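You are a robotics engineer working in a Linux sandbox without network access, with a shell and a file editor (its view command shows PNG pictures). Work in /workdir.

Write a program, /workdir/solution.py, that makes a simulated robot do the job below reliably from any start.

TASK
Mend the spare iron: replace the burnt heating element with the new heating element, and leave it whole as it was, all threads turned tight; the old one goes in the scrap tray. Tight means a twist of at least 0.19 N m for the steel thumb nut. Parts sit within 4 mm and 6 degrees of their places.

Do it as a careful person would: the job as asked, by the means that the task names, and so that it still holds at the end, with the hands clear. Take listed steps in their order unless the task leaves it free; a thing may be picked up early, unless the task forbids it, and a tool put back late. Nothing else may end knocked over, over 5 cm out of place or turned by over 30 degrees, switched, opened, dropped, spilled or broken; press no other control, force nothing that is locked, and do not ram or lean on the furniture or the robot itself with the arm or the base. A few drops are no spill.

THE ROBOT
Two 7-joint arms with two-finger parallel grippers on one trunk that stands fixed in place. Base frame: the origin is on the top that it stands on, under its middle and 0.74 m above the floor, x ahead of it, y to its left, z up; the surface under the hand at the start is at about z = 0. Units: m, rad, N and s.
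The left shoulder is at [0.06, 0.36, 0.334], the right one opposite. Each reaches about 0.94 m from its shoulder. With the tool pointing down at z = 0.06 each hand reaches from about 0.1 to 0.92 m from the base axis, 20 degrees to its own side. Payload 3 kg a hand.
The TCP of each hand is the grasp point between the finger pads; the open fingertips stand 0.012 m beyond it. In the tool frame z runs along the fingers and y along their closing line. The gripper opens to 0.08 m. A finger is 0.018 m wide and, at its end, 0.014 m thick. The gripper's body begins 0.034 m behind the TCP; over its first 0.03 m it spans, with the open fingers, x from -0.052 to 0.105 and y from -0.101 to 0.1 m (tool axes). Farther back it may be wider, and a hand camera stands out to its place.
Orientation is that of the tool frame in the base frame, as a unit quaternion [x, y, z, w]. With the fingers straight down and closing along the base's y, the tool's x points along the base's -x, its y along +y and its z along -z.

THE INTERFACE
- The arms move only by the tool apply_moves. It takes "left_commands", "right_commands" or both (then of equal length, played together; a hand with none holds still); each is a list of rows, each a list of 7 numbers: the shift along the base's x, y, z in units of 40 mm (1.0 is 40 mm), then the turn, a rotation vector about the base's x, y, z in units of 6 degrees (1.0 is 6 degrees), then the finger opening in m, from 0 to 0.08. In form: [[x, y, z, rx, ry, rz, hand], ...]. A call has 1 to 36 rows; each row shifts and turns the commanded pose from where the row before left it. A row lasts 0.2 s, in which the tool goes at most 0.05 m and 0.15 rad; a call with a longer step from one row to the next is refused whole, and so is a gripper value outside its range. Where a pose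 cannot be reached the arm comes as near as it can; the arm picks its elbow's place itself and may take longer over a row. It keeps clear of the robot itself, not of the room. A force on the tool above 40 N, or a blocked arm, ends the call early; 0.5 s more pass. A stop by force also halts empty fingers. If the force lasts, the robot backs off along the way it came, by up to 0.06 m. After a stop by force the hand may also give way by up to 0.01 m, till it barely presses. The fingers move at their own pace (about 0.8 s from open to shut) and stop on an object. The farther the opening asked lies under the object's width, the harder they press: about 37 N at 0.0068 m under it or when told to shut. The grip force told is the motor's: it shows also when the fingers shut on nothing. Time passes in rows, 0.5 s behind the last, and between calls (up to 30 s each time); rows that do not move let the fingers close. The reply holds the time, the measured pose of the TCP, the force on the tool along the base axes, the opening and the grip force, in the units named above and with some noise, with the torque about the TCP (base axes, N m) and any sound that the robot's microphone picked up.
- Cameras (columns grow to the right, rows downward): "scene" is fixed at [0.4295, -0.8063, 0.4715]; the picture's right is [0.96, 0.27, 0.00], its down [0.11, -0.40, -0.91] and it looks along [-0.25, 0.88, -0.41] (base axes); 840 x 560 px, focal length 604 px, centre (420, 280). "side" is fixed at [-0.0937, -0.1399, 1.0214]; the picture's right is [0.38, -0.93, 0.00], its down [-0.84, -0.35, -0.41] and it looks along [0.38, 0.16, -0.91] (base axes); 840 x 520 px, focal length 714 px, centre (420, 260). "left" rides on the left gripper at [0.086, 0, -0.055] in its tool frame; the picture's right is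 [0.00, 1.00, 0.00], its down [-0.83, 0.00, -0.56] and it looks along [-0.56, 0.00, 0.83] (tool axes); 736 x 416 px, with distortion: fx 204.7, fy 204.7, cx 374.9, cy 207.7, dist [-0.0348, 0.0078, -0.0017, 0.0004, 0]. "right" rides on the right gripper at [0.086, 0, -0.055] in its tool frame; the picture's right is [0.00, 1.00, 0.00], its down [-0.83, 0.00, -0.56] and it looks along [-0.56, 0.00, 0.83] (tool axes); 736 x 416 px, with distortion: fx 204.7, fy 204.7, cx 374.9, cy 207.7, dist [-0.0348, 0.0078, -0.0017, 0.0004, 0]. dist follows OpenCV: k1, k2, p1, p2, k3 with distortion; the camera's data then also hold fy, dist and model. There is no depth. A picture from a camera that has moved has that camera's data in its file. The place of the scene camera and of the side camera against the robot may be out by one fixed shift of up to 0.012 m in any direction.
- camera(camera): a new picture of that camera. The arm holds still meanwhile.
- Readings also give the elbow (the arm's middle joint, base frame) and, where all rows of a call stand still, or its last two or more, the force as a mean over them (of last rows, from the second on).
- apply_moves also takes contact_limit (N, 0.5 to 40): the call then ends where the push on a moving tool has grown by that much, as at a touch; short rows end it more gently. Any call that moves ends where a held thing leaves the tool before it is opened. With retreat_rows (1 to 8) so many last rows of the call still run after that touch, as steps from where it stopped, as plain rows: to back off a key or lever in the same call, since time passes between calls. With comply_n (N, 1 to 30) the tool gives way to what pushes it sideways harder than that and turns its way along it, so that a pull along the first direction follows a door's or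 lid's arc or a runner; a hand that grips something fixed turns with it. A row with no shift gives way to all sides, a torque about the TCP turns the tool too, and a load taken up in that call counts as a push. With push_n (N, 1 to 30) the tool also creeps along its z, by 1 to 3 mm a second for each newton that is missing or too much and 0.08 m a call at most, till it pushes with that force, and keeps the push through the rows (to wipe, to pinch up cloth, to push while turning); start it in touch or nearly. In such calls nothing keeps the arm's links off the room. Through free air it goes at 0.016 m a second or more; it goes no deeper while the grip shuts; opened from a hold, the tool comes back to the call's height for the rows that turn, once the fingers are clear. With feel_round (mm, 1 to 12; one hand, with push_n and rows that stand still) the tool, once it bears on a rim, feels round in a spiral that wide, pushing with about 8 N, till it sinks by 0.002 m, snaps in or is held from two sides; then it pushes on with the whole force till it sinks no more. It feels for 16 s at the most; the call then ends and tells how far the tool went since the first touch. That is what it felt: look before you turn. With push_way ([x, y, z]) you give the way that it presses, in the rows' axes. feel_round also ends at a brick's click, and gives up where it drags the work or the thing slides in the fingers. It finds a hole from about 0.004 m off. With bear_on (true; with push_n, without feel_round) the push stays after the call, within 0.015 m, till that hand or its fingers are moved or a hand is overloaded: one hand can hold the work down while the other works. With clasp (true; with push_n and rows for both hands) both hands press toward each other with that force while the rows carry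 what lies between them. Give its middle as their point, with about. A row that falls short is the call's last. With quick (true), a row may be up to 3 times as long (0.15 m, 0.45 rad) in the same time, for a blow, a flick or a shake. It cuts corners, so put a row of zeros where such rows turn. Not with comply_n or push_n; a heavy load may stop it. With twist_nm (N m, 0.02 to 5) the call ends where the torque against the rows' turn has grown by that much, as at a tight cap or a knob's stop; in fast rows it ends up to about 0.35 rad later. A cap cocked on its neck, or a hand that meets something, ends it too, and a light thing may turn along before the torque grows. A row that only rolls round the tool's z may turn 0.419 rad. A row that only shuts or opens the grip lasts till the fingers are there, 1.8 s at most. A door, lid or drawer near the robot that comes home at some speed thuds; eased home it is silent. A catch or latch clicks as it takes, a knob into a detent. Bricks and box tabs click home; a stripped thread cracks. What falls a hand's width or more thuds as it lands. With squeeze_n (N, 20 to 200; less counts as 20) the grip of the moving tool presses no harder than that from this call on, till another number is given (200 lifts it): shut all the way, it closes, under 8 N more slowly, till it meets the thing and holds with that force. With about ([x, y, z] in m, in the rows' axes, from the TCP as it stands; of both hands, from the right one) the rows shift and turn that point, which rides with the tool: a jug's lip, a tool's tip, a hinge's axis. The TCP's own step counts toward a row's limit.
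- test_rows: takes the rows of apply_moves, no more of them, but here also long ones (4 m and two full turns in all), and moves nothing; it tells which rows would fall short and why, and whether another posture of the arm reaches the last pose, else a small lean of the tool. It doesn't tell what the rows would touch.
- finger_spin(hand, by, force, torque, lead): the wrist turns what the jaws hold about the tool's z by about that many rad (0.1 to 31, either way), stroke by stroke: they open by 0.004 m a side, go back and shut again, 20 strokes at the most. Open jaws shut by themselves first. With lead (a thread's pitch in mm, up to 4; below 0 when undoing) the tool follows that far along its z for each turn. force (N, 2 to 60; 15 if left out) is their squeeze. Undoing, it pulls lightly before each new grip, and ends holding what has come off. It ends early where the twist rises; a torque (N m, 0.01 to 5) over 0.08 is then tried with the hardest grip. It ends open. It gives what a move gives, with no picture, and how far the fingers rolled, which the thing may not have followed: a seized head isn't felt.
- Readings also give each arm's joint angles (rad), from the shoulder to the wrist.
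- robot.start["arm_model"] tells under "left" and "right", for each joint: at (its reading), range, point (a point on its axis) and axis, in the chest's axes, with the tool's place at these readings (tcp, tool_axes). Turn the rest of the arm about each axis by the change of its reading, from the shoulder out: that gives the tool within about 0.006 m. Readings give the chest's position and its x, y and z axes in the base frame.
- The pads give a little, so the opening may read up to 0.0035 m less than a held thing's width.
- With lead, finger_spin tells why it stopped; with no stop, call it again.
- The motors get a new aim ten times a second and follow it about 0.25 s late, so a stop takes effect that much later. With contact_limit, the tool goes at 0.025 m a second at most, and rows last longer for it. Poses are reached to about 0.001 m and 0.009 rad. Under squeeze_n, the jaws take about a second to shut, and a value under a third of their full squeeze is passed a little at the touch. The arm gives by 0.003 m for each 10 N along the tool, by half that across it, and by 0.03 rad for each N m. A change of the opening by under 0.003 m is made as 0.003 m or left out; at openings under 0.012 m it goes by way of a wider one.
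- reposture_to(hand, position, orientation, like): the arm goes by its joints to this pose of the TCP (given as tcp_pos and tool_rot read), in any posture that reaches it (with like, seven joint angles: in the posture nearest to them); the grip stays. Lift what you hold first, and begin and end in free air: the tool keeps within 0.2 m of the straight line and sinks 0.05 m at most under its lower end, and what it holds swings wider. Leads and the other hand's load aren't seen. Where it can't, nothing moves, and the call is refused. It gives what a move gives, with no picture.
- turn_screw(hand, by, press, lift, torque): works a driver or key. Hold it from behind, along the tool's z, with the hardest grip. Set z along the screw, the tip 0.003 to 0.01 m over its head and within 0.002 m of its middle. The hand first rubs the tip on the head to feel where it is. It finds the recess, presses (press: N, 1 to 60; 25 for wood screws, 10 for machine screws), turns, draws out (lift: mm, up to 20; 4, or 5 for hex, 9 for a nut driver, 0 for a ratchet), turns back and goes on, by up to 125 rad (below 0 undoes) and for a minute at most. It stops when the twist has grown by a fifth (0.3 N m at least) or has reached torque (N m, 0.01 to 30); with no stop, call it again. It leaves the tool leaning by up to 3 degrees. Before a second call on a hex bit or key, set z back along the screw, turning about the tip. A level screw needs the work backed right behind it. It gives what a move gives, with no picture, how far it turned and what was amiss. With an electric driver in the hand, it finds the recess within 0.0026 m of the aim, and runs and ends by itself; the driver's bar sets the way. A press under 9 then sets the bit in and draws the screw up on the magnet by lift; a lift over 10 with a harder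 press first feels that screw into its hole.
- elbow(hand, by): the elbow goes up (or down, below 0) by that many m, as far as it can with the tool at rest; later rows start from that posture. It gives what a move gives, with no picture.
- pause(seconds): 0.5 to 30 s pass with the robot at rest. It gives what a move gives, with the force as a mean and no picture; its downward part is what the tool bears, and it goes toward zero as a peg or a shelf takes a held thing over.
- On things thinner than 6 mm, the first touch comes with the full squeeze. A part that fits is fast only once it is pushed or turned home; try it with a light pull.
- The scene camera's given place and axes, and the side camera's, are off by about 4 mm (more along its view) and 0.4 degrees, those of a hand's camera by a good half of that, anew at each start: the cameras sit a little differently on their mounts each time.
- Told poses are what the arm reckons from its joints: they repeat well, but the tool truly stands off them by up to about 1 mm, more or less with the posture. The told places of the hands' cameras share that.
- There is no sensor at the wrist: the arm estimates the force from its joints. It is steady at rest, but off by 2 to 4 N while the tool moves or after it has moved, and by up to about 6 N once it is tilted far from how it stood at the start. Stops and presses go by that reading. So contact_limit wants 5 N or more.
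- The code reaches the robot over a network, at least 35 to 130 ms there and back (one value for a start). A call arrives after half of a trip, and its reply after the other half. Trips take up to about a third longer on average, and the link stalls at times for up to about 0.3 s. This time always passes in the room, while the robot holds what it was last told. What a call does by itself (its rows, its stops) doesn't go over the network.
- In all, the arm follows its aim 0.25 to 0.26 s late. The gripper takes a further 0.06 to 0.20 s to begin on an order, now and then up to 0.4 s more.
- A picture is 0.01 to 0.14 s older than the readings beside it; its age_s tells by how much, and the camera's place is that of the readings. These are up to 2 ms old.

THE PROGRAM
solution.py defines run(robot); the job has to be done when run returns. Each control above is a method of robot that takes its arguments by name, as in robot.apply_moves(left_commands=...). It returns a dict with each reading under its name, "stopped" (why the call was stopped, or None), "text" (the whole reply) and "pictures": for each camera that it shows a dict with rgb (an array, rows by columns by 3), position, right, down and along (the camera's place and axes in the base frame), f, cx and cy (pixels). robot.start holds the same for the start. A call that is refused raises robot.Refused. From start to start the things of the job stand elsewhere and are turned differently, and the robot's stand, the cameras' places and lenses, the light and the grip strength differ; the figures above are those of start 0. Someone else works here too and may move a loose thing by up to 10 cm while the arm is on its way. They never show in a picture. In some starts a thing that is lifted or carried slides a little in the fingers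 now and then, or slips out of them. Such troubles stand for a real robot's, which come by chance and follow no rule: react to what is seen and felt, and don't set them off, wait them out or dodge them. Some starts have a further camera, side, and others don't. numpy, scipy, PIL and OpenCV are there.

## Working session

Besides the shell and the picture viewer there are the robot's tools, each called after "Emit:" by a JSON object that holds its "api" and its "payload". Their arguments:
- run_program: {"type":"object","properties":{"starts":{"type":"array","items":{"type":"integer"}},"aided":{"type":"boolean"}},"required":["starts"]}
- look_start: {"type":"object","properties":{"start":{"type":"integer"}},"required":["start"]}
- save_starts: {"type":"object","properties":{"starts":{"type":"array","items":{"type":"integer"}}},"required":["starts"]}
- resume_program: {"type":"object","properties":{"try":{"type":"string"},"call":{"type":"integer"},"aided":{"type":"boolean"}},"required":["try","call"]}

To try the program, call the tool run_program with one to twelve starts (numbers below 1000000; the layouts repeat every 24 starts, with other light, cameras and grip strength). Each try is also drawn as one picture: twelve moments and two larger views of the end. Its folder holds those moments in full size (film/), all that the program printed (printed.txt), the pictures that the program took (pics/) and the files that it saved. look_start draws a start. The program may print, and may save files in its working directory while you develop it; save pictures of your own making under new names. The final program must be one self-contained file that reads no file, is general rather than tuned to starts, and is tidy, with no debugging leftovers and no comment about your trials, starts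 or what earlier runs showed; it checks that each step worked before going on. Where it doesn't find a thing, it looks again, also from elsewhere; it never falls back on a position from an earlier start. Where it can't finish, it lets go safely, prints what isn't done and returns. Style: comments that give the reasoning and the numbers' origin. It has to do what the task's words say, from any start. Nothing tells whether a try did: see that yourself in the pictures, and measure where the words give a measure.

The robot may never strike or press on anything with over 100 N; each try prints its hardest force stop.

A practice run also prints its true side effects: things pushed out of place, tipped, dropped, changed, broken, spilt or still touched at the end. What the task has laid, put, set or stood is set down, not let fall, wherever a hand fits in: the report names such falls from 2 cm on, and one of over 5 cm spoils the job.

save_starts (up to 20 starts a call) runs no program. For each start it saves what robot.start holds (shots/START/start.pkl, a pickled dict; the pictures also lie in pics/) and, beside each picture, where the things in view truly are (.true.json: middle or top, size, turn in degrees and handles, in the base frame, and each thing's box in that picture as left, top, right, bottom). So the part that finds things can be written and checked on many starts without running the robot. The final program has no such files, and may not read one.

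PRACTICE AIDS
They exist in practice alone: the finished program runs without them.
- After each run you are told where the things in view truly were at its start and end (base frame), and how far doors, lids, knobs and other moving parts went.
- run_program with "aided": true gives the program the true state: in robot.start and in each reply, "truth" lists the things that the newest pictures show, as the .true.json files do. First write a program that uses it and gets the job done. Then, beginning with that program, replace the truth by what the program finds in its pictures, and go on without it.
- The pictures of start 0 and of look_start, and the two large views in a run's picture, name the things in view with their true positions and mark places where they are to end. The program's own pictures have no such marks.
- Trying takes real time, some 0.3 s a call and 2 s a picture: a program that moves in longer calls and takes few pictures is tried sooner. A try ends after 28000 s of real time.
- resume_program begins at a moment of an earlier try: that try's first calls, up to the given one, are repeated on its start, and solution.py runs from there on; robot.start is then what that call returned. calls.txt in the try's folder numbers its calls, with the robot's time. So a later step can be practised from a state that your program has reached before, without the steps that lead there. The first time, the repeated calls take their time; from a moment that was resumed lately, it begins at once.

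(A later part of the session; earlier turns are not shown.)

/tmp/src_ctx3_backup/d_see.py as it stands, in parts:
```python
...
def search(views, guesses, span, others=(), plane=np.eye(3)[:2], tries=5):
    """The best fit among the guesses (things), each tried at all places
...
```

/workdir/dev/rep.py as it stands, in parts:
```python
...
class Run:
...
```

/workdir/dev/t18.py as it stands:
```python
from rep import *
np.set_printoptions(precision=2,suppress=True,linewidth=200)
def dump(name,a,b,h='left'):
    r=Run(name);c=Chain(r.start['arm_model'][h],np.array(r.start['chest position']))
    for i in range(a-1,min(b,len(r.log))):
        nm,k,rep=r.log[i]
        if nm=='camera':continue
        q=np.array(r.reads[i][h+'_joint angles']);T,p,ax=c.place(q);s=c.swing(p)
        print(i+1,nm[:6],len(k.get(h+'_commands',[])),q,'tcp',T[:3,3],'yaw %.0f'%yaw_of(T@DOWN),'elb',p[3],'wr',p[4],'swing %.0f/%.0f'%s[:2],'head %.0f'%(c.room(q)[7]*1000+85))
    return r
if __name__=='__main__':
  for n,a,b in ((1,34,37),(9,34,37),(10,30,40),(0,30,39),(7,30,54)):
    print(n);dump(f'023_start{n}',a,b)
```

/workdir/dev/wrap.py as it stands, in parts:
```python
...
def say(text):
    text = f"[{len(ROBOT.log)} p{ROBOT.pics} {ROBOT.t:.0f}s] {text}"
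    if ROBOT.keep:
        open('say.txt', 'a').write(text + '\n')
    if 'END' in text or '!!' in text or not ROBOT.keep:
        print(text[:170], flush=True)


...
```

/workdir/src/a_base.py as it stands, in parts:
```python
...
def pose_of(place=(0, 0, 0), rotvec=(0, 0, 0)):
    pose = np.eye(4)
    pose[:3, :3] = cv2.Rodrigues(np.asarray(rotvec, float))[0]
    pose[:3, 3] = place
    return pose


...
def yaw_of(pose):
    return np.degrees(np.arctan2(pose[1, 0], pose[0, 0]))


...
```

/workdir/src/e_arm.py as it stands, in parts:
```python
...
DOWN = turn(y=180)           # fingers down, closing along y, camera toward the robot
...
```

```bash
cd /workdir; grep -v -e ' elbow ' -e "finger_spin.*STOP= " runs/024_start1/say.txt | sed -e "s/'hand': //; s/fingers rolled: //" | cut -c1-210 | sed -n 12,200p
```

```text
[25 p8 40s] == unscrew rear nut cpu 20
[25 p8 40s] plan rear nut cpu 0.1 left grip [0]
[30 p9 62s]   track rear nut n1 m 0.81 s 216 at [235.1, -41.9, 134.5] yaw 0.0 tilt 0.0 ERR [0.1, 0.1, 0.5]
[33 p10 65s]   track rear nut n2 m 0.73 s 311 at [235.1, -41.9, 134.5] yaw 0.0 tilt 0.0 ERR [0.1, 0.1, 0.5]
[44 p12 158s]   stroke rear nut m 0.79 at [235.0, -41.9, 135.6] yaw 0.0 tilt 0.0 ERR [-0.0, 0.1, 0.6] swing 24 yaw 21
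[54 p14 246s]   stroke rear nut m 0.81 at [235.0, -41.8, 136.6] yaw 0.0 tilt 0.0 ERR [-0.0, 0.2, 0.6] swing 25 yaw 25
[64 p16 331s]   stroke rear nut m 0.81 at [234.7, -41.8, 138.0] yaw 0.0 tilt 0.0 ERR [-0.3, 0.2, 0.0] swing 24 yaw 23
[74 p18 414s]   stroke rear nut m 0.80 at [234.7, -41.8, 139.2] yaw 0.0 tilt 0.0 ERR [-0.3, 0.2, 0.2] swing 24 yaw 28
[84 p20 497s]   stroke rear nut m 0.80 at [234.5, -41.9, 140.5] yaw 0.0 tilt 0.0 ERR [0.5, 0.1, 0.5] swing 23 yaw 26
[88 p20 537s]    finger_spin {'left', 'by': -2.0, 'lead': -1, 'torque': 0.6} p=[0.2335, -0.0418, 0.1542] F=[0.4, 1.0, -1.5] w=0.0252 STOP=it has come off its thread and is still held -2.007 | strokes: 3
[91 p21 540s]   weigh rear nut m 0.88 s 308 w 0.025 slid [-1.3, -0.0, 1.0] [0.0, 0.0, 0.0] at [234.7, -41.2, 175.8] yaw 30.4 tilt 0.1 ERR [0.7, -0.2, -0.2]
[91 p21 540s] == bring rear nut cpu 22
[97 p22 549s]   weigh rear nut m 0.75 s 309 w 0.025 slid [-1.0, 0.0, 0.7] [0.0, -0.0, -0.0] at [506.3, 201.0, 58.9] yaw -89.6 tilt 0.1 ERR [0.3, 0.0, 0.9]
[100 p22 555s]    apply_moves {'contact_limit': 6} p=[0.5075, 0.201, 0.0177] F=[0.3, 0.6, 0.0] w=0.025 STOP=stopped in row 6 (left hand): the force on the tool changed by as much 
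[100 p22 555s]   lower rear nut -> True over home 0.4
[101 p23 555s]   weigh rear nut m 0.76 s 307 w 0.025 slid [-1.1, 0.1, 0.8] [0.0, -0.0, -0.1] at [507.6, 200.0, 8.9] yaw -89.8 tilt 0.4 ERR [0.6, -0.0, -0.1]
[104 p24 558s]   track rear nut n1 m 0.75 s 230 at [507.5, 200.0, 8.5] yaw -90.0 tilt 0.0 ERR [0.5, 0.0, -0.5]
[104 p24 558s] == unscrew front nut cpu 23
[104 p24 558s] plan front nut cpu 0.1 left grip [0]
[110 p25 568s]   track front nut n1 m 0.80 s 217 at [234.4, -140.1, 134.5] yaw 0.0 tilt 0.0 ERR [0.4, -0.1, 0.5]
[113 p26 572s]   track front nut n2 m 0.70 s 312 at [234.3, -139.9, 134.6] yaw 0.0 tilt 0.0 ERR [0.3, 0.1, 0.6]
[124 p28 632s]   stroke front nut m 0.80 at [234.0, -140.0, 135.4] yaw 0.0 tilt 0.0 ERR [0.0, -0.0, 0.4] swing 29 yaw 0
[134 p30 690s]   stroke front nut m 0.77 at [234.1, -139.7, 136.5] yaw 0.0 tilt 0.0 ERR [0.1, 0.3, 0.5] swing 35 yaw -11
[145 p32 747s]   stroke front nut m 0.81 at [233.9, -139.7, 137.9] yaw 0.0 tilt 0.0 ERR [-0.1, 0.3, -0.1] swing 33 yaw -28
[155 p34 805s]   stroke front nut m 0.82 at [233.9, -139.7, 139.1] yaw 0.0 tilt 0.0 ERR [-0.1, 0.3, 0.1] swing 35 yaw -55
[165 p36 860s]    finger_spin {'left', 'by': -2.0, 'lead': -1, 'torque': 0.6} p=[0.2343, -0.1396, 0.1538] F=[0.5, 1.0, -1.9] w=0.0255 STOP=it has come off its thread and is still held -2.007 | strokes: 2
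[165 p36 860s]   stroke front nut m 0.81 at [233.9, -139.6, 140.3] yaw 0.0 tilt 0.0 ERR [-0.1, -0.6, 0.3] swing 35 yaw -72
[168 p37 863s]   weigh front nut m 0.83 s 308 w 0.0252 slid [0.0, 0.1, 0.2] [0.0, -0.0, -0.1] at [234.3, -139.5, 175.6] yaw -72.3 tilt 0.2 ERR [0.3, -0.5, 0.6]
[168 p37 863s] == bring front nut cpu 25
[171 p38 868s]   weigh front nut m 0.76 s 309 w 0.025 slid [-0.3, -0.1, 0.8] [0.0, -0.0, -0.1] at [372.5, 50.6, 58.1] yaw 0.1 tilt 0.1 ERR [0.5, -0.4, 0.1]
[174 p38 874s]    apply_moves {'contact_limit': 6} p=[0.3722, 0.0504, 0.0173] F=[-0.1, 0.4, -0.8] w=0.025 STOP=stopped in row 6 (left hand): the force on the tool passed its limit a 
[174 p38 874s]   lower front nut -> True over home -0.1
[175 p39 874s]   weigh front nut m 0.81 s 310 w 0.025 slid [-0.1, 0.1, 0.4] [-0.0, -0.0, -0.2] at [372.3, 50.5, 8.9] yaw 0.2 tilt 0.1 ERR [0.3, -0.5, -0.1]
[178 p40 877s]   track front nut n1 m 0.68 s 231 at [372.6, 50.3, 8.5] yaw 0.0 tilt 0.0 ERR [0.6, 0.3, -0.5]
[178 p40 877s] == bring handle cpu 25
[178 p40 877s] plan handle cpu 0.2 left grip [0]
[181 p41 883s]   track handle n1 m 0.77 s 667 at [234.3, -90.5, 89.1] yaw -0.1 tilt 0.0 ERR [0.3, -0.5, 0.1] -0.1
[184 p42 887s]   track handle n2 m 0.60 s 662 at [234.1, -90.0, 89.0] yaw -0.0 tilt 0.0 ERR [0.1, 0.0, 0.0] -0.0
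[189 p43 893s]   weigh handle m 0.69 s 672 w 0.03 slid [0.4, 0.2, 0.4] [-0.0, 0.1, -0.1] at [233.8, -89.9, 195.9] yaw -0.4 tilt 0.1 ERR [-0.2, 0.1, -0.1] -0.4
[193 p44 901s]   weigh handle m 0.70 s 672 w 0.03 slid [0.0, 0.2, 0.2] [0.0, 0.1, -0.0] at [402.5, 379.9, 87.0] yaw 89.8 tilt 0.4 ERR [-0.5, -0.1, 0.0] -0.2
[196 p44 907s]    apply_moves {'contact_limit': 6} p=[0.4023, 0.3802, 0.0624] F=[0.4, 1.1, -2.9] w=0.03 STOP=stopped in row 6 (left hand): the force on the tool changed by as much 
[196 p44 907s]   lower handle -> True over home 0.2
[197 p45 907s]   weigh handle m 0.70 s 668 w 0.03 slid [0.2, 0.2, 0.2] [0.0, 0.2, 0.1] at [401.9, 380.6, 37.2] yaw 90.1 tilt 0.4 ERR [-0.1, 0.6, 0.2] 0.1
[200 p46 910s]   track handle n1 m 0.79 s 716 at [402.0, 380.4, 37.1] yaw 90.2 tilt 0.0 ERR [-0.0, 0.4, 0.1] 0.2
[200 p46 910s] == bring cover cpu 26
[200 p46 910s] plan cover cpu 0.1 left grip [0]
[206 p47 920s]   track cover n1 m 0.87 s 970 at [233.8, -95.0, 44.5] yaw -0.1 tilt 0.0 ERR [-0.2, 1.0, 0.5] -0.1
[209 p48 924s]   track cover n2 m 0.83 s 1047 at [233.8, -95.0, 44.5] yaw -0.2 tilt 0.1 ERR [-0.2, 1.0, 0.5] -0.2
[213 p49 930s]   weigh cover m 0.77 s 1051 w 0.0311 slid [-0.1, -0.2, -0.3] [-0.4, 0.1, 0.3] at [233.7, -94.5, 186.2] yaw -0.0 tilt 0.1 ERR [-0.3, 1.5, 0.2] -0.0
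[217 p50 938s]   weigh cover m 0.75 s 1042 w 0.0311 slid [-0.3, 0.2, -0.4] [-0.4, 0.0, 0.4] at [401.8, 215.3, 76.7] yaw -14.9 tilt 0.1 ERR [0.8, 1.3, 0.7] 0.1
[220 p50 943s]    apply_moves {'contact_limit': 6} p=[0.4034, 0.2202, 0.0496] F=[0.5, -0.4, -2.0] w=0.0311 STOP=stopped in row 7 (left hand): the force on the tool changed by as much 
[220 p50 943s]   lower cover -> True over home -0.0
[221 p51 943s]   weigh cover m 0.78 s 1051 w 0.0311 slid [-0.2, 0.0, -0.4] [-0.4, 0.1, 0.4] at [402.3, 215.5, 26.3] yaw -14.9 tilt 0.2 ERR [0.3, 1.5, 0.3] 0.1
[224 p52 946s]   track cover n1 m 0.78 s 1049 at [402.4, 215.2, 26.4] yaw -15.3 tilt 0.0 ERR [0.4, 1.2, 0.4] -0.3
[224 p52 946s] == bring burnt element cpu 27
[224 p52 946s] plan burnt element cpu 0.2 left grip [0]
[229 p53 955s]   track burnt element n1 m 0.85 s 908 at [234.2, -86.3, 30.4] yaw -0.1 tilt 0.4 ERR [0.2, 1.7, 1.4] -0.1
[232 p54 959s]   track burnt element n2 m 0.86 s 946 at [234.1, -86.3, 30.7] yaw -0.1 tilt 0.4 ERR [0.1, 1.7, 1.7] -0.1
[236 p55 965s]   weigh burnt element m 0.88 s 1141 w 0.0146 slid [-0.3, 0.0, 1.3] [-0.1, -4.1, 0.1] at [234.9, -86.5, 168.4] yaw -0.0 tilt 3.9 ERR [-0.1, 1.5, 1.4] -0.0 Ttilt 4
[240 p56 971s]   weigh burnt element m 0.88 s 1141 w 0.0146 slid [-0.2, 0.2, 0.9] [-0.1, -4.0, 0.1] at [258.6, 166.5, 66.2] yaw 3.3 tilt 0.3 ERR [-0.4, 1.5, 1.2] 0.3
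[240 p56 971s]   track scrap tray n1 m 0.79 s 328 at [245.9, 165.4, 14.6] yaw 3.5 tilt 0.0 ERR [-0.1, -0.6, -0.4] -0.5
[243 p56 977s]    apply_moves {'contact_limit': 6} p=[0.2736, 0.2413, 0.0335] F=[-1.1, 0.0, 0.4] w=0.0146 STOP=stopped in row 6 (left hand): the force on the tool changed by as much 
[243 p56 977s]   lower burnt element -> True over home 0.6
[244 p57 977s]   weigh burnt element m 0.85 s 1141 w 0.0146 slid [-0.3, 0.1, 1.0] [-0.1, -3.9, 0.1] at [257.7, 165.9, 16.4] yaw 3.3 tilt 0.1 ERR [-0.3, 0.9, 1.4] 0.3
[247 p58 980s]   track burnt element n1 m 0.89 s 1100 at [257.7, 165.7, 16.5] yaw 3.4 tilt 0.3 ERR [0.7, 0.7, 1.5] 0.4
[247 p58 980s] == locate_sole  cpu 28
[252 p60 990s]   track sole n2 m 0.88 s 799 at [234.0, -99.9, 78.9] yaw -0.2 tilt 0.1 ERR [0.0, -0.9, 3.9] -0.2
[252 p60 990s] == bring new element cpu 29
[252 p60 990s] plan new element cpu 0.2 left grip [0]
[256 p61 997s]   track new element n1 m 0.63 s 1057 at [329.0, -338.7, 20.7] yaw 14.4 tilt 7.1 ERR [-5.0, 1.3, 1.7] -1.6
[259 p62 1000s]   track new element n2 m 0.49 s 1164 at [328.9, -338.9, 20.7] yaw 14.5 tilt 7.4 ERR [-5.1, 1.1, 1.7] -1.5
[262 p63 1004s]    search span 0.02 n 21 cpu 0.2 match 0.83 seen 1133 at [10.0, -75.0, 23.0] yaw 179 tilt 151
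[262 p63 1004s]   weigh new element m 0.83 s 1133 w 0.0146 slid [-0.8, 0.2, 2.6] [2.8, -7.3, 0.6] at [332.0, -339.0, 69.1] yaw 14.6 tilt 1.6 ERR [-1.0, 1.0, 1.1] -0.4 Ttilt 1
[266 p64 1010s]   weigh new element m 0.85 s 1133 w 0.0146 slid [-1.3, 0.4, 3.1] [2.8, -7.1, 0.7] at [234.6, -86.8, 171.4] yaw -0.1 tilt 0.4 ERR [-0.4, 1.2, 1.4] -0.1 Ttilt 1
[266 p64 1010s]   track sole n1 m 0.90 s 556 at [234.5, -100.1, 78.9] yaw -0.2 tilt 0.1 ERR [0.5, -1.1, 3.9] -0.2
[271 p64 1022s]   lower new element -> True over home 0.1
[272 p65 1022s]   weigh new element m 0.68 s 1133 w 0.0146 slid [-1.7, 0.3, 2.9] [2.8, -7.0, 0.6] at [234.4, -87.3, 30.2] yaw -0.1 tilt 0.1 ERR [-0.6, 0.7, 1.2] -0.1 Ttilt 1
[275 p66 1025s]   track new element n1 m 0.74 s 915 at [234.6, -87.3, 28.8] yaw -0.1 tilt 1.2 ERR [0.6, 0.7, -0.2] -0.1
[275 p66 1025s] == locate_sole  cpu 30
[279 p68 1034s]   track sole n2 m 0.88 s 796 at [233.9, -99.9, 78.9] yaw -0.2 tilt 0.1 ERR [-0.1, -0.9, 3.9] -0.2
[279 p68 1034s] == bring cover cpu 30
[279 p68 1034s] plan cover cpu 0.1 left grip [0]
[284 p69 1043s]   track cover n1 m 0.79 s 1012 at [402.4, 215.3, 26.5] yaw -15.1 tilt 0.0 ERR [0.4, 1.3, 0.5] -0.1
[287 p70 1046s]   track cover n2 m 0.80 s 1095 at [402.4, 215.4, 26.4] yaw -15.0 tilt 0.1 ERR [0.4, 1.4, 0.4] 0.0
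[290 p71 1050s]   weigh cover m 0.77 s 1049 w 0.0311 slid [0.3, -0.0, -0.1] [-0.0, 0.1, -0.2] at [401.3, 215.4, 76.8] yaw -14.8 tilt 0.1 ERR [0.3, 1.4, 0.8] 0.2
[295 p72 1058s]   weigh cover m 0.79 s 1059 w 0.0311 slid [-0.4, 0.2, -0.5] [-0.0, 0.2, -0.4] at [234.7, -95.9, 186.0] yaw -0.1 tilt 0.3 ERR [-0.3, 1.1, 1.0] -0.1
[295 p72 1058s]   track sole n1 m 0.87 s 101 at [233.3, -100.5, 78.9] yaw -0.6 tilt 0.1 ERR [-0.7, -1.5, 3.9] -0.6
[299 p72 1070s]   lower cover -> True over home -0.0
[300 p73 1070s]   weigh cover m 0.80 s 1057 w 0.0311 slid [-0.3, 0.2, -0.2] [-0.0, -0.1, -0.4] at [233.0, -96.1, 44.1] yaw -0.5 tilt 0.2 ERR [0.0, 0.9, 0.1] 0.5
[303 p74 1074s]   track cover n1 m 0.88 s 1009 at [232.9, -96.1, 44.5] yaw -0.6 tilt 0.1 ERR [-0.1, 0.9, 0.5] 0.4
[303 p74 1074s] == locate_sole  cpu 31
[307 p76 1081s]   track sole n2 m 0.83 s 505 at [234.0, -99.7, 78.9] yaw -0.4 tilt 0.1 ERR [0.0, 0.3, 3.9] -0.4
[307 p76 1081s] == bring handle cpu 31
[307 p76 1081s] plan handle cpu 0.1 left grip [0]
[312 p77 1090s]   track handle n1 m 0.76 s 696 at [402.2, 380.4, 37.2] yaw 90.1 tilt 0.0 ERR [0.2, 0.4, 0.2] 0.1
[315 p78 1094s]   track handle n2 m 0.64 s 686 at [401.9, 380.3, 37.1] yaw 90.2 tilt 0.0 ERR [-0.1, 0.3, 0.1] 0.2
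[318 p79 1098s]   weigh handle m 0.69 s 686 w 0.03 slid [0.1, 0.0, 0.1] [-0.0, 0.2, 0.2] at [401.4, 380.2, 87.1] yaw 89.9 tilt 0.1 ERR [-0.6, 0.2, 0.1] -0.1
[322 p80 1106s]   weigh handle m 0.70 s 676 w 0.03 slid [0.4, -0.1, 0.1] [-0.0, 0.3, 0.1] at [232.9, -89.4, 195.9] yaw 0.0 tilt 0.2 ERR [-0.1, 0.6, -0.1] 0.0
[322 p80 1106s]   track sole n1 m 0.92 s 164 at [234.7, -99.8, 78.9] yaw -0.2 tilt 0.1 ERR [0.7, 0.2, 3.9] -0.2
[326 p80 1114s]    apply_moves {'contact_limit': 14} p=[0.2348, -0.0917, 0.175] F=[-0.3, 0.9, -1.1] w=0.03 STOP=stopped in row 8 (left hand): the force on the tool changed by as much 
[327 p80 1118s]   lower handle -> True over home -0.4
[328 p81 1118s]   weigh handle m 0.67 s 678 w 0.03 slid [0.4, 0.0, -0.2] [0.0, 0.4, 0.2] at [235.1, -91.2, 89.1] yaw -0.5 tilt 0.3 ERR [0.1, 0.8, 0.1] -0.5
[331 p82 1121s]   track handle n1 m 0.73 s 700 at [235.1, -91.6, 89.2] yaw -0.4 tilt 0.1 ERR [0.1, 0.4, 0.2] -0.4
[331 p82 1121s] == locate_sole  cpu 32
[337 p84 1128s]   track sole n2 m 0.89 s 314 at [234.0, -99.9, 78.9] yaw -0.2 tilt 0.1 ERR [-0.0, 0.1, 4.9] -0.2
[337 p84 1128s] == bring front nut cpu 32
[337 p84 1128s] plan front nut cpu 0.1 left grip [0]
[340 p85 1134s]   track front nut n1 m 0.70 s 216 at [372.5, 50.5, 8.6] yaw 0.0 tilt 0.0 ERR [0.5, 0.5, -0.4]
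[343 p86 1138s]   track front nut n2 m 0.84 s 314 at [372.4, 50.4, 8.6] yaw -0.0 tilt 0.0 ERR [0.4, 0.4, -0.4]
[347 p87 1143s]   weigh front nut m 0.74 s 313 w 0.025 slid [-0.2, -0.1, -0.3] [0.0, 0.0, -0.1] at [371.9, 50.8, 58.4] yaw -0.3 tilt 0.0 ERR [0.9, -0.2, 0.4]
[349 p88 1147s]   weigh front nut m 0.79 s 310 w 0.025 slid [-0.1, 0.1, -0.1] [-0.0, 0.0, -0.1] at [233.8, -139.0, 170.8] yaw -0.3 tilt 0.0 ERR [-0.2, -0.0, -0.2]
[349 p88 1147s]   track sole n1 m 0.83 s 340 at [234.1, -100.0, 78.9] yaw -0.2 tilt 0.1 ERR [0.1, -0.0, 4.9] -0.2
[353 p88 1154s]   lower front nut -> True over home -0.3
[354 p89 1154s]   weigh front nut m 0.77 s 306 w 0.025 slid [0.0, 0.2, -0.3] [-0.0, 0.0, -0.1] at [234.1, -139.6, 140.6] yaw 0.2 tilt 0.4 ERR [0.1, 0.4, 0.6]
[357 p90 1157s]   track front nut n1 m 0.83 s 235 at [233.8, -139.7, 140.7] yaw -0.2 tilt 0.1 ERR [-0.2, 0.3, 0.7]
[357 p90 1157s] == tighten front nut cpu 33
[360 p91 1160s]   track front nut n1 m 0.82 s 217 at [233.8, -139.7, 140.7] yaw -0.0 tilt 0.0 ERR [-0.2, 0.3, 0.7]
[363 p92 1163s]   track front nut n2 m 0.73 s 315 at [233.7, -139.5, 140.7] yaw -0.0 tilt 0.0 ERR [-0.3, 0.5, 0.7]
[374 p94 1210s]   stroke front nut m 0.79 at [234.0, -139.9, 139.6] yaw -0.0 tilt 0.0 ERR [0.0, 0.1, 0.6] swing 18 yaw 177
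[384 p96 1258s]   stroke front nut m 0.85 at [234.0, -140.1, 138.4] yaw -0.0 tilt 0.0 ERR [0.0, -0.1, 0.4] swing 17 yaw 160
[394 p98 1307s]   stroke front nut m 0.83 at [234.1, -140.0, 136.9] yaw -0.0 tilt 0.0 ERR [0.1, 0.0, -0.1] swing 17 yaw 154
[404 p100 1356s]   stroke front nut m 0.84 at [233.9, -140.2, 135.6] yaw 0.0 tilt 0.0 ERR [-0.1, -0.2, 0.6] swing 17 yaw 149
[414 p102 1410s]    finger_spin {'left', 'by': 2.0, 'lead': 1, 'torque': 0.25} p=[0.2341, -0.14, 0.1421] F=[-0.1, 0.0, 0.6] w=0.0395 STOP=the twist at the wrist rose to the torque asked for 0.384 | strokes: 2
[414 p102 1410s]   stroke front nut m 0.84 at [233.8, -140.6, 134.3] yaw 0.0 tilt 0.0 ERR [-0.2, -0.6, 0.3] swing 30 yaw -125
[418 p104 1427s]    finger_spin {'left', 'by': 2.0, 'lead': 1, 'torque': 0.25} p=[0.2338, -0.1404, 0.1419] F=[0.4, 0.5, -1.0] w=0.0396 STOP=the twist at the wrist rose to the torque asked for 0.925 | strokes: 2
[418 p104 1427s]   stroke front nut m 0.81 at [233.9, -140.3, 134.4] yaw 0.0 tilt 0.0 ERR [-0.1, -0.3, 0.4] swing 29 yaw -129
[421 p105 1430s]   track front nut n1 m 0.74 s 208 at [233.9, -140.5, 134.4] yaw 0.0 tilt 0.0 ERR [-0.1, -0.5, 0.4]
[421 p105 1430s] == locate_sole  cpu 36
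[427 p107 1438s]   track sole n2 m 0.88 s 273 at [234.2, -100.5, 78.9] yaw -0.7 tilt 0.1 ERR [0.2, -0.5, 4.9] -0.7
[427 p107 1438s] == bring rear nut cpu 36
[427 p107 1438s] plan rear nut cpu 0.1 left grip [0]
[432 p108 1447s]   track rear nut n1 m 0.74 s 217 at [507.5, 200.1, 8.5] yaw -90.0 tilt 0.0 ERR [0.5, 0.1, -0.5]
[435 p109 1451s]   track rear nut n2 m 0.80 s 311 at [507.6, 199.9, 8.6] yaw -90.0 tilt 0.0 ERR [0.6, -0.1, -0.4]
[439 p110 1456s]   weigh rear nut m 0.78 s 304 w 0.025 slid [-0.6, 0.3, -0.3] [-0.0, 0.0, -0.1] at [507.7, 199.9, 59.3] yaw -90.0 tilt 0.1 ERR [0.7, -0.1, 0.3] Ttilt 1
[443 p111 1463s]   weigh rear nut m 0.77 s 308 w 0.025 slid [-0.7, 0.1, -0.4] [-0.0, 0.0, -0.1] at [234.2, -42.3, 170.7] yaw -0.5 tilt 0.4 ERR [0.2, -0.3, 0.7] Ttilt 1
[443 p111 1463s]   track sole n1 m 0.83 s 261 at [234.2, -100.3, 78.9] yaw -0.3 tilt 0.1 ERR [0.2, -0.3, 4.9] -0.3
[447 p111 1470s]   lower rear nut -> True over home -0.1
[448 p112 1470s]   weigh rear nut m 0.76 s 305 w 0.025 slid [-0.3, 0.2, -0.4] [-0.0, 0.0, -0.2] at [233.7, -42.3, 140.6] yaw -0.1 tilt 0.1 ERR [-0.3, -0.3, 0.6]
[451 p113 1473s]   track rear nut n1 m 0.83 s 234 at [233.8, -42.3, 140.6] yaw -0.3 tilt 0.1 ERR [-0.2, -0.3, 0.6]
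[451 p113 1473s] == tighten rear nut cpu 37
[455 p114 1477s]   track rear nut n1 m 0.81 s 217 at [233.8, -42.2, 140.6] yaw -0.0 tilt 0.0 ERR [-0.2, -0.2, 0.6]
[458 p115 1481s]   track rear nut n2 m 0.77 s 311 at [233.8, -42.2, 140.6] yaw -0.0 tilt 0.0 ERR [-0.2, -0.2, 0.6]
[468 p117 1529s]   stroke rear nut m 0.76 at [234.3, -42.4, 139.7] yaw -0.0 tilt 0.0 ERR [0.3, -0.4, 0.7] swing 11 yaw -28
[478 p119 1578s]   stroke rear nut m 0.83 at [234.1, -42.1, 138.4] yaw 0.0 tilt 0.0 ERR [0.1, -0.1, 0.4] swing 12 yaw -28
[488 p121 1628s]   stroke rear nut m 0.82 at [234.2, -42.1, 137.0] yaw 0.0 tilt 0.0 ERR [0.2, -0.1, -0.0] swing 12 yaw -28
[498 p123 1678s]   stroke rear nut m 0.78 at [234.5, -42.3, 135.7] yaw 0.0 tilt 0.0 ERR [0.5, -0.3, 0.7] swing 12 yaw -28
[508 p125 1732s]    finger_spin {'left', 'by': 2.0, 'lead': 1, 'torque': 0.25} p=[0.2344, -0.0423, 0.1425] F=[-0.7, 0.4, -0.8] w=0.0395 STOP=the twist at the wrist rose to the torque asked for 0.209 | strokes: 
[508 p125 1732s]   stroke rear nut m 0.78 at [234.6, -42.5, 134.6] yaw 0.0 tilt 0.0 ERR [0.6, -0.5, 0.6] swing 33 yaw 67
[512 p127 1750s]    finger_spin {'left', 'by': 2.0, 'lead': 1, 'torque': 0.25} p=[0.2343, -0.0425, 0.1419] F=[0.8, -0.1, -1.5] w=0.0398 STOP=the twist at the wrist rose to the torque asked for 0.995 | strokes: 
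[512 p127 1750s]   stroke rear nut m 0.81 at [234.4, -42.5, 134.6] yaw -0.0 tilt 0.0 ERR [0.4, -0.5, 0.6] swing 26 yaw 28
[515 p128 1752s]   track rear nut n1 m 0.80 s 233 at [234.8, -42.4, 134.6] yaw -0.0 tilt 0.0 ERR [-0.2, -0.4, 0.6]
[516 p128 1755s] END last fit [(np.float64(0.8), 233)] cpu 39 real 2867
```

```bash
cd /workdir; cat > dev/s.sh <<'E'
# dev/s.sh RUN from to : compact log between call numbers
awk -v a=${2:-0} -v b=${3:-9999} '{n=substr($1,2)+0; if(n>=a&&n<=b)print}' /workdir/runs/$1/say.txt | grep -v -e "${X:- elbow }" | sed -E -e "s/'hand': //; s/fingers rolled: //; s/ p[0-9]+ / /; s/ yaw -?0.0 tilt 0.0//; s/\(left hand\)//; s/apply_moves //; s/'//g; s/stopped in //; s/the force on the tool //; s/, / /g; s/ +/ /g" | cut -c1-${W:-170}
E
for s in 1 9 7 0; do echo == $s; grep -n -i -E "40 N|above|blocked|leant|heard|reach" runs/024_start$s/say.txt | cut -c1-260 | head -5;  grep -i -m3 -E "force|stop" runs/024_start$s/calls.txt | cut -c1-200; done; ls runs/024_start1; sed -n 1,3p runs/024_start1/calls.txt; sh dev/s.sh 024_start7 100 135
```

```text
== 1
== 9
90:[169 p38 851s]    apply_moves {'contact_limit': 6} p=[0.5499, 0.1546, 0.0161] F=[0.4, 0.7, 0.0] w=0.0244 STOP=stopped in row 8 (left hand): the force on the tool changed by as much the left forearm leant on something, up to 9 N
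139:[256 p63 990s]    apply_moves {} p=[0.3515, -0.2893, 0.0854] F=[1.5, -0.4, -3.3] w=0.0696 STOP= left hand out of reach, approached as far as the arm can: row 6 (row 6: the arm would meet the other arm; short by 0.006 m and 0.087 rad)
== 7
61:[111 p26 453s]    elbow {'hand': 'left', 'by': -0.023} p=[0.2349, -0.1885, 0.1426] F=[-0.7, -1.4, -0.6] w=0.0396 STOP= left hand out of reach, approached as far as the arm can: row 1
64:[117 p27 494s]    elbow {'hand': 'left', 'by': -0.023} p=[0.2354, -0.1893, 0.144] F=[0.1, 0.1, -1.3] w=0.0403 STOP= left hand out of reach, approached as far as the arm can: row 1
68:[123 p28 549s]    elbow {'hand': 'left', 'by': -0.026} p=[0.235, -0.1888, 0.1439] F=[0.0, 0.5, -1.9] w=0.0385 STOP= left hand out of reach, approached as far as the arm can: row 1
73:[132 p30 639s]    elbow {'hand': 'left', 'by': -0.025} p=[0.2343, -0.1892, 0.1451] F=[1.6, 0.0, -1.2] w=0.0392 STOP= left hand out of reach, approached as far as the arm can: row 1
76:[137 p30 685s]    elbow {'hand': 'left', 'by': -0.025} p=[0.2344, -0.1892, 0.1447] F=[-0.7, 1.4, -1.3] w=0.0385 STOP= left hand out of reach, approached as far as the arm can: row 1
== 0
176:[350 p77 1051s]    elbow {'hand': 'left', 'by': 0.059} p=[0.2661, -0.0043, 0.2094] F=[-0.2, 1.0, -1.9] w=0.031 STOP= left hand out of reach, approached as far as the arm can: row 1
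177:[352 p77 1054s]    elbow {'hand': 'left', 'by': 0.091} p=[0.2328, -0.0418, 0.2098] F=[0.5, 1.7, -0.3] w=0.031 STOP= left hand out of reach, approached as far as the arm can: row 1
180:[354 p78 1055s]    elbow {'hand': 'left', 'by': 0.091} p=[0.2328, -0.0418, 0.2098] F=[0.5, 1.6, -0.4] w=0.031 STOP= left hand out of reach, approached as far as the arm can: row 1
181:[356 p78 1057s]    elbow {'hand': 'left', 'by': 0.089} p=[0.2329, -0.0417, 0.2101] F=[0.8, 0.9, 0.1] w=0.031 STOP= left hand out of reach, approached as far as the arm can: row 1
182:[358 p78 1059s]    elbow {'hand': 'left', 'by': 0.089} p=[0.2329, -0.0417, 0.2006] F=[-0.2, 0.3, -0.4] w=0.031 STOP= left hand out of reach, approached as far as the arm can: row 1
calls.txt
film
film.png
log.pkl
pics
printed.txt
say.txt
solution.py
1 1.6 s apply_moves
2 3.0 s apply_moves
3 4.5 s reposture_to
[104 414s] track front nut n1 m 0.83 s 216 at [234.4 -188.8 134.3] yaw 0.1 tilt 0.0 ERR [-0.6 0.2 0.3]
[107 418s] track front nut n2 m 0.72 s 314 at [234.7 -188.9 134.4] yaw 0.1 tilt 0.0 ERR [-0.3 0.1 0.4]
[110 452s] finger_spin {left by: -1.9 lead: -1 torque: 0.6} p=[0.2349 -0.1885 0.1426] F=[-0.7 -1.4 -0.8] w=0.0396 STOP= -1.902 | strokes: 3
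[113 460s] finger_spin {left by: -0.3 lead: -1 torque: 0.6} p=[0.2347 -0.1887 0.1425] F=[0.0 -0.4 -0.4] w=0.0396 STOP= -0.297 | strokes: 1
[115 493s] finger_spin {left by: -2.0 lead: -1 torque: 0.6} p=[0.2354 -0.1893 0.144] F=[0.1 0.2 -1.3] w=0.0403 STOP= -2.007 | strokes: 3
[120 502s] finger_spin {left by: -0.3 lead: -1 torque: 0.6} p=[0.2343 -0.1891 0.1429] F=[0.1 0.5 -1.1] w=0.0396 STOP= -0.297 | strokes: 1
[120 502s] stroke front nut m 0.78 at [235.1 -189.0 135.5] yaw 0.1 tilt 0.0 ERR [0.1 0.0 0.5] swing 14 yaw -171
[122 548s] finger_spin {left by: -2.0 lead: -1 torque: 0.6} p=[0.2348 -0.1888 0.1438] F=[-0.7 0.0 -1.5] w=0.0385 STOP= -2.007 | strokes: 4
[125 556s] finger_spin {left by: -0.3 lead: -1 torque: 0.6} p=[0.235 -0.1892 0.144] F=[1.1 -0.8 -1.5] w=0.0396 STOP= -0.297 | strokes: 1
[127 599s] finger_spin {left by: -2.0 lead: -1 torque: 0.6} p=[0.2348 -0.1895 0.1445] F=[-0.6 0.1 -1.8] w=0.0403 STOP= -2.007 | strokes: 4
[131 638s] finger_spin {left by: -2.0 lead: -1 torque: 0.6} p=[0.2343 -0.1892 0.145] F=[1.7 0.1 -1.1] w=0.0392 STOP= -2.007 | strokes: 3
[131 638s] stroke front nut m 0.75 at [235.0 -189.5 136.3] yaw 0.1 tilt 0.0 ERR [-0.0 -0.5 0.3] swing 8 yaw 142
[134 646s] finger_spin {left by: -0.3 lead: -1 torque: 0.6} p=[0.2351 -0.1895 0.145] F=[1.1 -1.8 -1.0] w=0.0392 STOP= -0.297 | strokes: 1
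```

```bash
cd /workdir/dev; python3 - <<'E'
from t18 import *
r=dump('024_start7',105,127)
print(r.log[110][2]['text'][:900])
for s in (1,9,7,0):
    r=Run(f'024_start{s}')
    for i,(n,k,rep) in enumerate(r.log):
        for l in rep['text'].split('\n'):
            if l.startswith(('hardest','stops so')) and i and l not in r.log[i-1][2]['text'] and r.log[i-1][0]!='camera': print(s,i+1,n,l)
E
```

```text
105 apply_ 3 [-1.07 -0.44  2.31  2.1   0.46  0.79  0.95] tcp [ 0.23 -0.19  0.17] yaw -0 elb [0.02 0.17 0.6 ] wr [ 0.18 -0.12  0.38] swing 18/25 head 174
106 apply_ 8 [-1.21 -0.45  2.46  2.11  0.43  0.72  0.97] tcp [ 0.23 -0.19  0.14] yaw 0 elb [0.04 0.16 0.59] wr [ 0.18 -0.12  0.35] swing 16/25 head 168
108 apply_ 3 [-1.21 -0.46  2.46  2.11  0.44  0.72  0.97] tcp [ 0.23 -0.19  0.14] yaw 0 elb [0.04 0.16 0.59] wr [ 0.19 -0.12  0.35] swing 16/25 head 168
109 apply_ 8 [-1.22 -0.45  2.48  2.11  0.42  0.71  0.28] tcp [ 0.23 -0.19  0.14] yaw -40 elb [0.04 0.16 0.59] wr [ 0.18 -0.12  0.35] swing 16/25 head 166
110 finger 0 [-1.43 -0.39  2.69  2.12  0.26  0.68 -0.87] tcp [ 0.23 -0.19  0.14] yaw -112 elb [0.07 0.17 0.6 ] wr [ 0.19 -0.11  0.35] swing 10/25 head 144
111 elbow 0 [-1.43 -0.39  2.69  2.12  0.26  0.68 -0.87] tcp [ 0.23 -0.19  0.14] yaw -112 elb [0.07 0.17 0.6 ] wr [ 0.19 -0.11  0.35] swing 10/25 head 144
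112 apply_ 3 [-1.43 -0.39  2.69  2.12  0.27  0.68 -0.88] tcp [ 0.23 -0.19  0.14] yaw -112 elb [0.07 0.17 0.6 ] wr [ 0.19 -0.11  0.35] swing 10/25 head 144
113 finger 0 [-1.25 -0.44  2.5   2.11  0.4   0.71 -0.67] tcp [ 0.23 -0.19  0.14] yaw -95 elb [0.04 0.16 0.59] wr [ 0.19 -0.11  0.35] swing 15/25 head 162
114 apply_ 6 [-1.23 -0.45  2.48  2.11  0.42  0.72 -1.18] tcp [ 0.23 -0.19  0.14] yaw -123 elb [0.04 0.16 0.59] wr [ 0.19 -0.12  0.35] swing 16/25 head 165
115 finger 0 [-1.42 -0.39  2.67  2.12  0.27  0.69 -2.21] tcp [ 0.24 -0.19  0.14] yaw 172 elb [0.07 0.17 0.6 ] wr [ 0.19 -0.11  0.35] swing 10/25 head 145
117 elbow 0 [-1.42 -0.39  2.67  2.12  0.27  0.69 -2.21] tcp [ 0.24 -0.19  0.14] yaw 172 elb [0.07 0.17 0.6 ] wr [ 0.19 -0.11  0.35] swing 10/25 head 145
118 apply_ 3 [-1.41 -0.4   2.67  2.12  0.27  0.68 -2.21] tcp [ 0.23 -0.19  0.14] yaw 172 elb [0.07 0.17 0.6 ] wr [ 0.19 -0.11  0.35] swing 10/25 head 145
120 finger 0 [-1.26 -0.43  2.52  2.11  0.38  0.71 -1.98] tcp [ 0.23 -0.19  0.14] yaw -171 elb [0.05 0.16 0.59] wr [ 0.19 -0.11  0.35] swing 14/25 head 161
121 apply_ 5 [-1.22 -0.45  2.47  2.11  0.43  0.72 -2.42] tcp [ 0.24 -0.19  0.14] yaw 166 elb [0.04 0.16 0.59] wr [ 0.19 -0.12  0.35] swing 16/25 head 166
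122 finger 0 [-1.56 -0.37  2.82  2.12  0.19  0.67 -3.05] tcp [ 0.23 -0.19  0.14] yaw 121 elb [0.08 0.17 0.6 ] wr [ 0.2  -0.11  0.35] swing 7/25 head 134
123 elbow 0 [-1.52 -0.38  2.78  2.12  0.22  0.67 -3.06] tcp [ 0.24 -0.19  0.14] yaw 121 elb [0.08 0.17 0.6 ] wr [ 0.2  -0.11  0.35] swing 8/25 head 137
124 apply_ 3 [-1.47 -0.38  2.73  2.12  0.25  0.68 -3.09] tcp [ 0.24 -0.19  0.14] yaw 121 elb [0.07 0.17 0.6 ] wr [ 0.2  -0.11  0.35] swing 9/25 head 141
125 finger 0 [-1.32 -0.42  2.57  2.11  0.35  0.7  -2.85] tcp [ 0.24 -0.19  0.14] yaw 138 elb [0.05 0.16 0.59] wr [ 0.19 -0.11  0.35] swing 13/25 head 154
126 apply_ 3 [-1.27 -0.43  2.53  2.11  0.37  0.7  -2.96] tcp [ 0.23 -0.19  0.14] yaw 133 elb [0.05 0.16 0.59] wr [ 0.19 -0.11  0.35] swing 14/25 head 159
127 finger 0 [-1.33 -0.41  2.59  2.12  0.31  0.69 -2.83] tcp [ 0.23 -0.19  0.14] yaw 137 elb [0.06 0.16 0.6 ] wr [ 0.19 -0.11  0.35] swing 12/25 head 153
t: 453.4
left_tcp_pos: [0.2349, -0.1885, 0.1426]
left_tool_rot: [0.83, 0.558, 0.002, 0.003]
left_contact_force: [-0.7, -1.4, -0.6]
left_moment: [-0.06, -0.2, 0.07]
left_gripper_width: 0.0396
left_finger_force: 0.1
left_joint angles: [-1.426, -0.393, 2.688, 2.124, 0.262, 0.675, -0.871]
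left_elbow: [0.0691, 0.1669, 0.598]
left hand out of reach, approached as far as the arm can: row 1
right_tcp_pos: [0.2689, -0.6355, 0.2467]
right_tool_rot: [0.338, 0.941, 0.004, -0.002]
right_contact_force: [0.5, 2.3, 2.5]
right_moment: [-0.24, 0.16, 0.14]
right_gripper_width: 0.0799
right_finger_force: 0.0
right_joint angles: [-0.504, -0.552, -0.447, 2.801, -0.295, 0.876, -0.007]
right_elbow: [-0.0469, -0.342, 0.642]
chest position: [0.0, 0.0001, 0.334]
chest axes: [[1.0, 0.0, 0.0], [0.0, 1.0, 0.0], [0.0, 0.0, 1.0]]
stops so far: 1, the hardest at 40 N
1 174 apply_moves stops so far: 1, the hardest at 40 N
9 235 apply_moves stops so far: 1, the hardest at 40 N
7 93 apply_moves stops so far: 1, the hardest at 40 N
0 96 apply_moves stops so far: 1, the hardest at 40 N
```

```bash
cd /workdir/dev; python3 - <<'E'
from t18 import *
import re,collections
for s in (1,6,0,14,9):
    r=Run(f'024_start{s}');out=collections.OrderedDict()
    for i,(n,k,rep) in enumerate(r.log):
        if n=='finger_spin':
            a,b=r.reads[i-1],r.reads[i];q0,q1=a['left_joint angles'],b['left_joint angles']
            y=[yaw_of(pose_of(rotvec=Rotation.from_quat(x['left_tool_rot']).as_rotvec())@DOWN) for x in(a,b)]
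            key=(round(b['left_tcp_pos'][1],2),k['lead'])
            out.setdefault(key,[]).append(f"{k['by']:.1f}/{re.search(r'strokes: (.)',rep['text'])[1]}/{b['t']-a['t']:.0f}s/{y[0]:.0f}>{y[1]:.0f}")
    for k,v in out.items(): print(s,k,len(v),' '.join(v[:5]),'...',v[-1])
for nm in ('023_start0','023_start5','023_start6','023_start2','023_start1'):
    r=Run(nm);o=[]
    for i,(n,k,rep) in enumerate(r.log):
        if n=='finger_spin':
            a,b=r.reads[i-1],r.reads[i]
            o.append(f"{re.search(r'rolled: (.*)',rep['text'])[1][:6]}/{re.search(r'strokes: (.*)',rep['text'])[1]}/{b['t']-a['t']:.0f}s")
    print(nm,' '.join(o))
E
```

```text
1 (-0.04, -1) 22 -2.0/3/21s/-34>19 -2.0/3/21s/-38>16 -2.0/3/20s/-35>19 -2.0/3/20s/-33>21 -2.0/3/20s/-36>18 ... -2.0/3/16s/-23>30
1 (-0.14, -1) 20 -2.0/2/11s/-115>-0 -2.0/2/11s/-115>-0 -2.0/2/10s/-114>0 -2.0/2/11s/-114>0 -2.0/2/11s/-114>0 ... -2.0/2/9s/173>-72
1 (-0.14, 1) 21 2.0/2/8s/0>-115 2.0/2/8s/-34>-149 2.0/2/8s/-51>-166 2.0/2/8s/-68>177 2.0/2/8s/-80>165 ... 2.0/2/16s/-102>-129
1 (-0.04, 1) 21 2.0/2/8s/92>-23 1.9/2/8s/86>-23 2.0/2/8s/86>-29 2.0/2/8s/86>-28 2.0/2/8s/86>-28 ... 2.0/2/16s/90>28
6 (0.01, -1) 29 -2.0/2/11s/-40>75 -2.0/2/11s/-40>75 -2.0/2/11s/-40>75 -2.0/2/11s/-40>75 -2.0/2/11s/-40>75 ... -2.0/5/34s/-23>34
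6 (-0.09, -1) 20 -2.0/2/11s/-115>-0 -2.0/2/11s/-115>-0 -2.0/2/11s/-115>-0 -2.0/2/11s/-115>-0 -2.0/2/11s/-114>-0 ... -2.0/2/9s/-113>2
6 (-0.09, 1) 20 2.0/2/8s/28>-86 2.0/2/8s/23>-92 2.0/2/8s/17>-98 2.0/2/9s/17>-98 2.0/2/9s/17>-98 ... 2.0/2/13s/-1>-11
6 (0.01, 1) 21 2.0/2/8s/40>-74 2.0/2/8s/17>-98 2.0/2/8s/-17>-132 2.0/2/8s/-46>-161 2.0/2/8s/-69>177 ... 2.0/2/14s/-106>-135
0 (0.01, -1) 21 -2.0/2/11s/-69>46 -2.0/2/11s/-51>63 -2.0/2/11s/-40>75 -2.0/3/20s/-28>26 -1.8/3/18s/-14>28 ... -1.8/3/17s/-16>26
0 (-0.09, -1) 19 -2.0/2/11s/-114>0 -2.0/2/11s/-114>1 -2.0/2/11s/-114>1 -2.0/2/11s/-114>1 -2.0/2/11s/-114>1 ... -2.0/2/9s/-113>2
0 (-0.09, 1) 22 2.0/2/8s/-0>-114 2.0/2/8s/-46>-160 2.0/2/8s/-86>159 2.0/2/9s/-126>119 1.5/2/14s/-166>168 ... 2.0/2/14s/-116>-135
14 (-0.04, -1) 20 -2.0/2/11s/-80>34 -2.0/2/11s/-81>34 -2.0/2/11s/-80>35 -2.0/2/11s/-80>35 -2.0/2/11s/-80>35 ... -2.0/2/9s/-78>37
14 (-0.14, -1) 22 -2.0/2/11s/-114>0 -2.0/2/12s/-114>0 -2.0/2/11s/-114>0 -2.0/2/11s/-114>0 -1.9/2/10s/-114>-5 ... -2.0/2/9s/-175>-60
9 (-0.04, -1) 21 -1.9/3/18s/-23>25 -2.0/3/18s/-26>28 -2.0/3/18s/-24>30 -2.0/3/19s/-27>28 -2.0/3/18s/-29>24 ... -1.9/3/16s/-18>30
9 (-0.14, -1) 20 -2.0/2/11s/-114>0 -2.0/2/11s/-114>-0 -1.9/2/11s/-114>-5 -1.9/2/11s/-120>-11 -1.7/2/8s/-125>-28 ... -2.0/2/10s/168>-78
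023_start0 -13.96/5/63s -15.70/6/76s -9.425/4/45s
023_start5 -13.96/5/63s -12.56/5/62s -15.13/7/86s -3.84/2/18s -13.28/5/67s -13.09/5/64s -12.56/5/66s
023_start6 -17.27/7/76s -15.70/6/74s -15.70/6/76s -3.142/2/18s -13.43/5/64s -12.56/5/62s -12.56/5/63s -3.491/2/18s
023_start2 
023_start1 -16.93/6/75s -15.70/6/73s -9.425/4/46s
```

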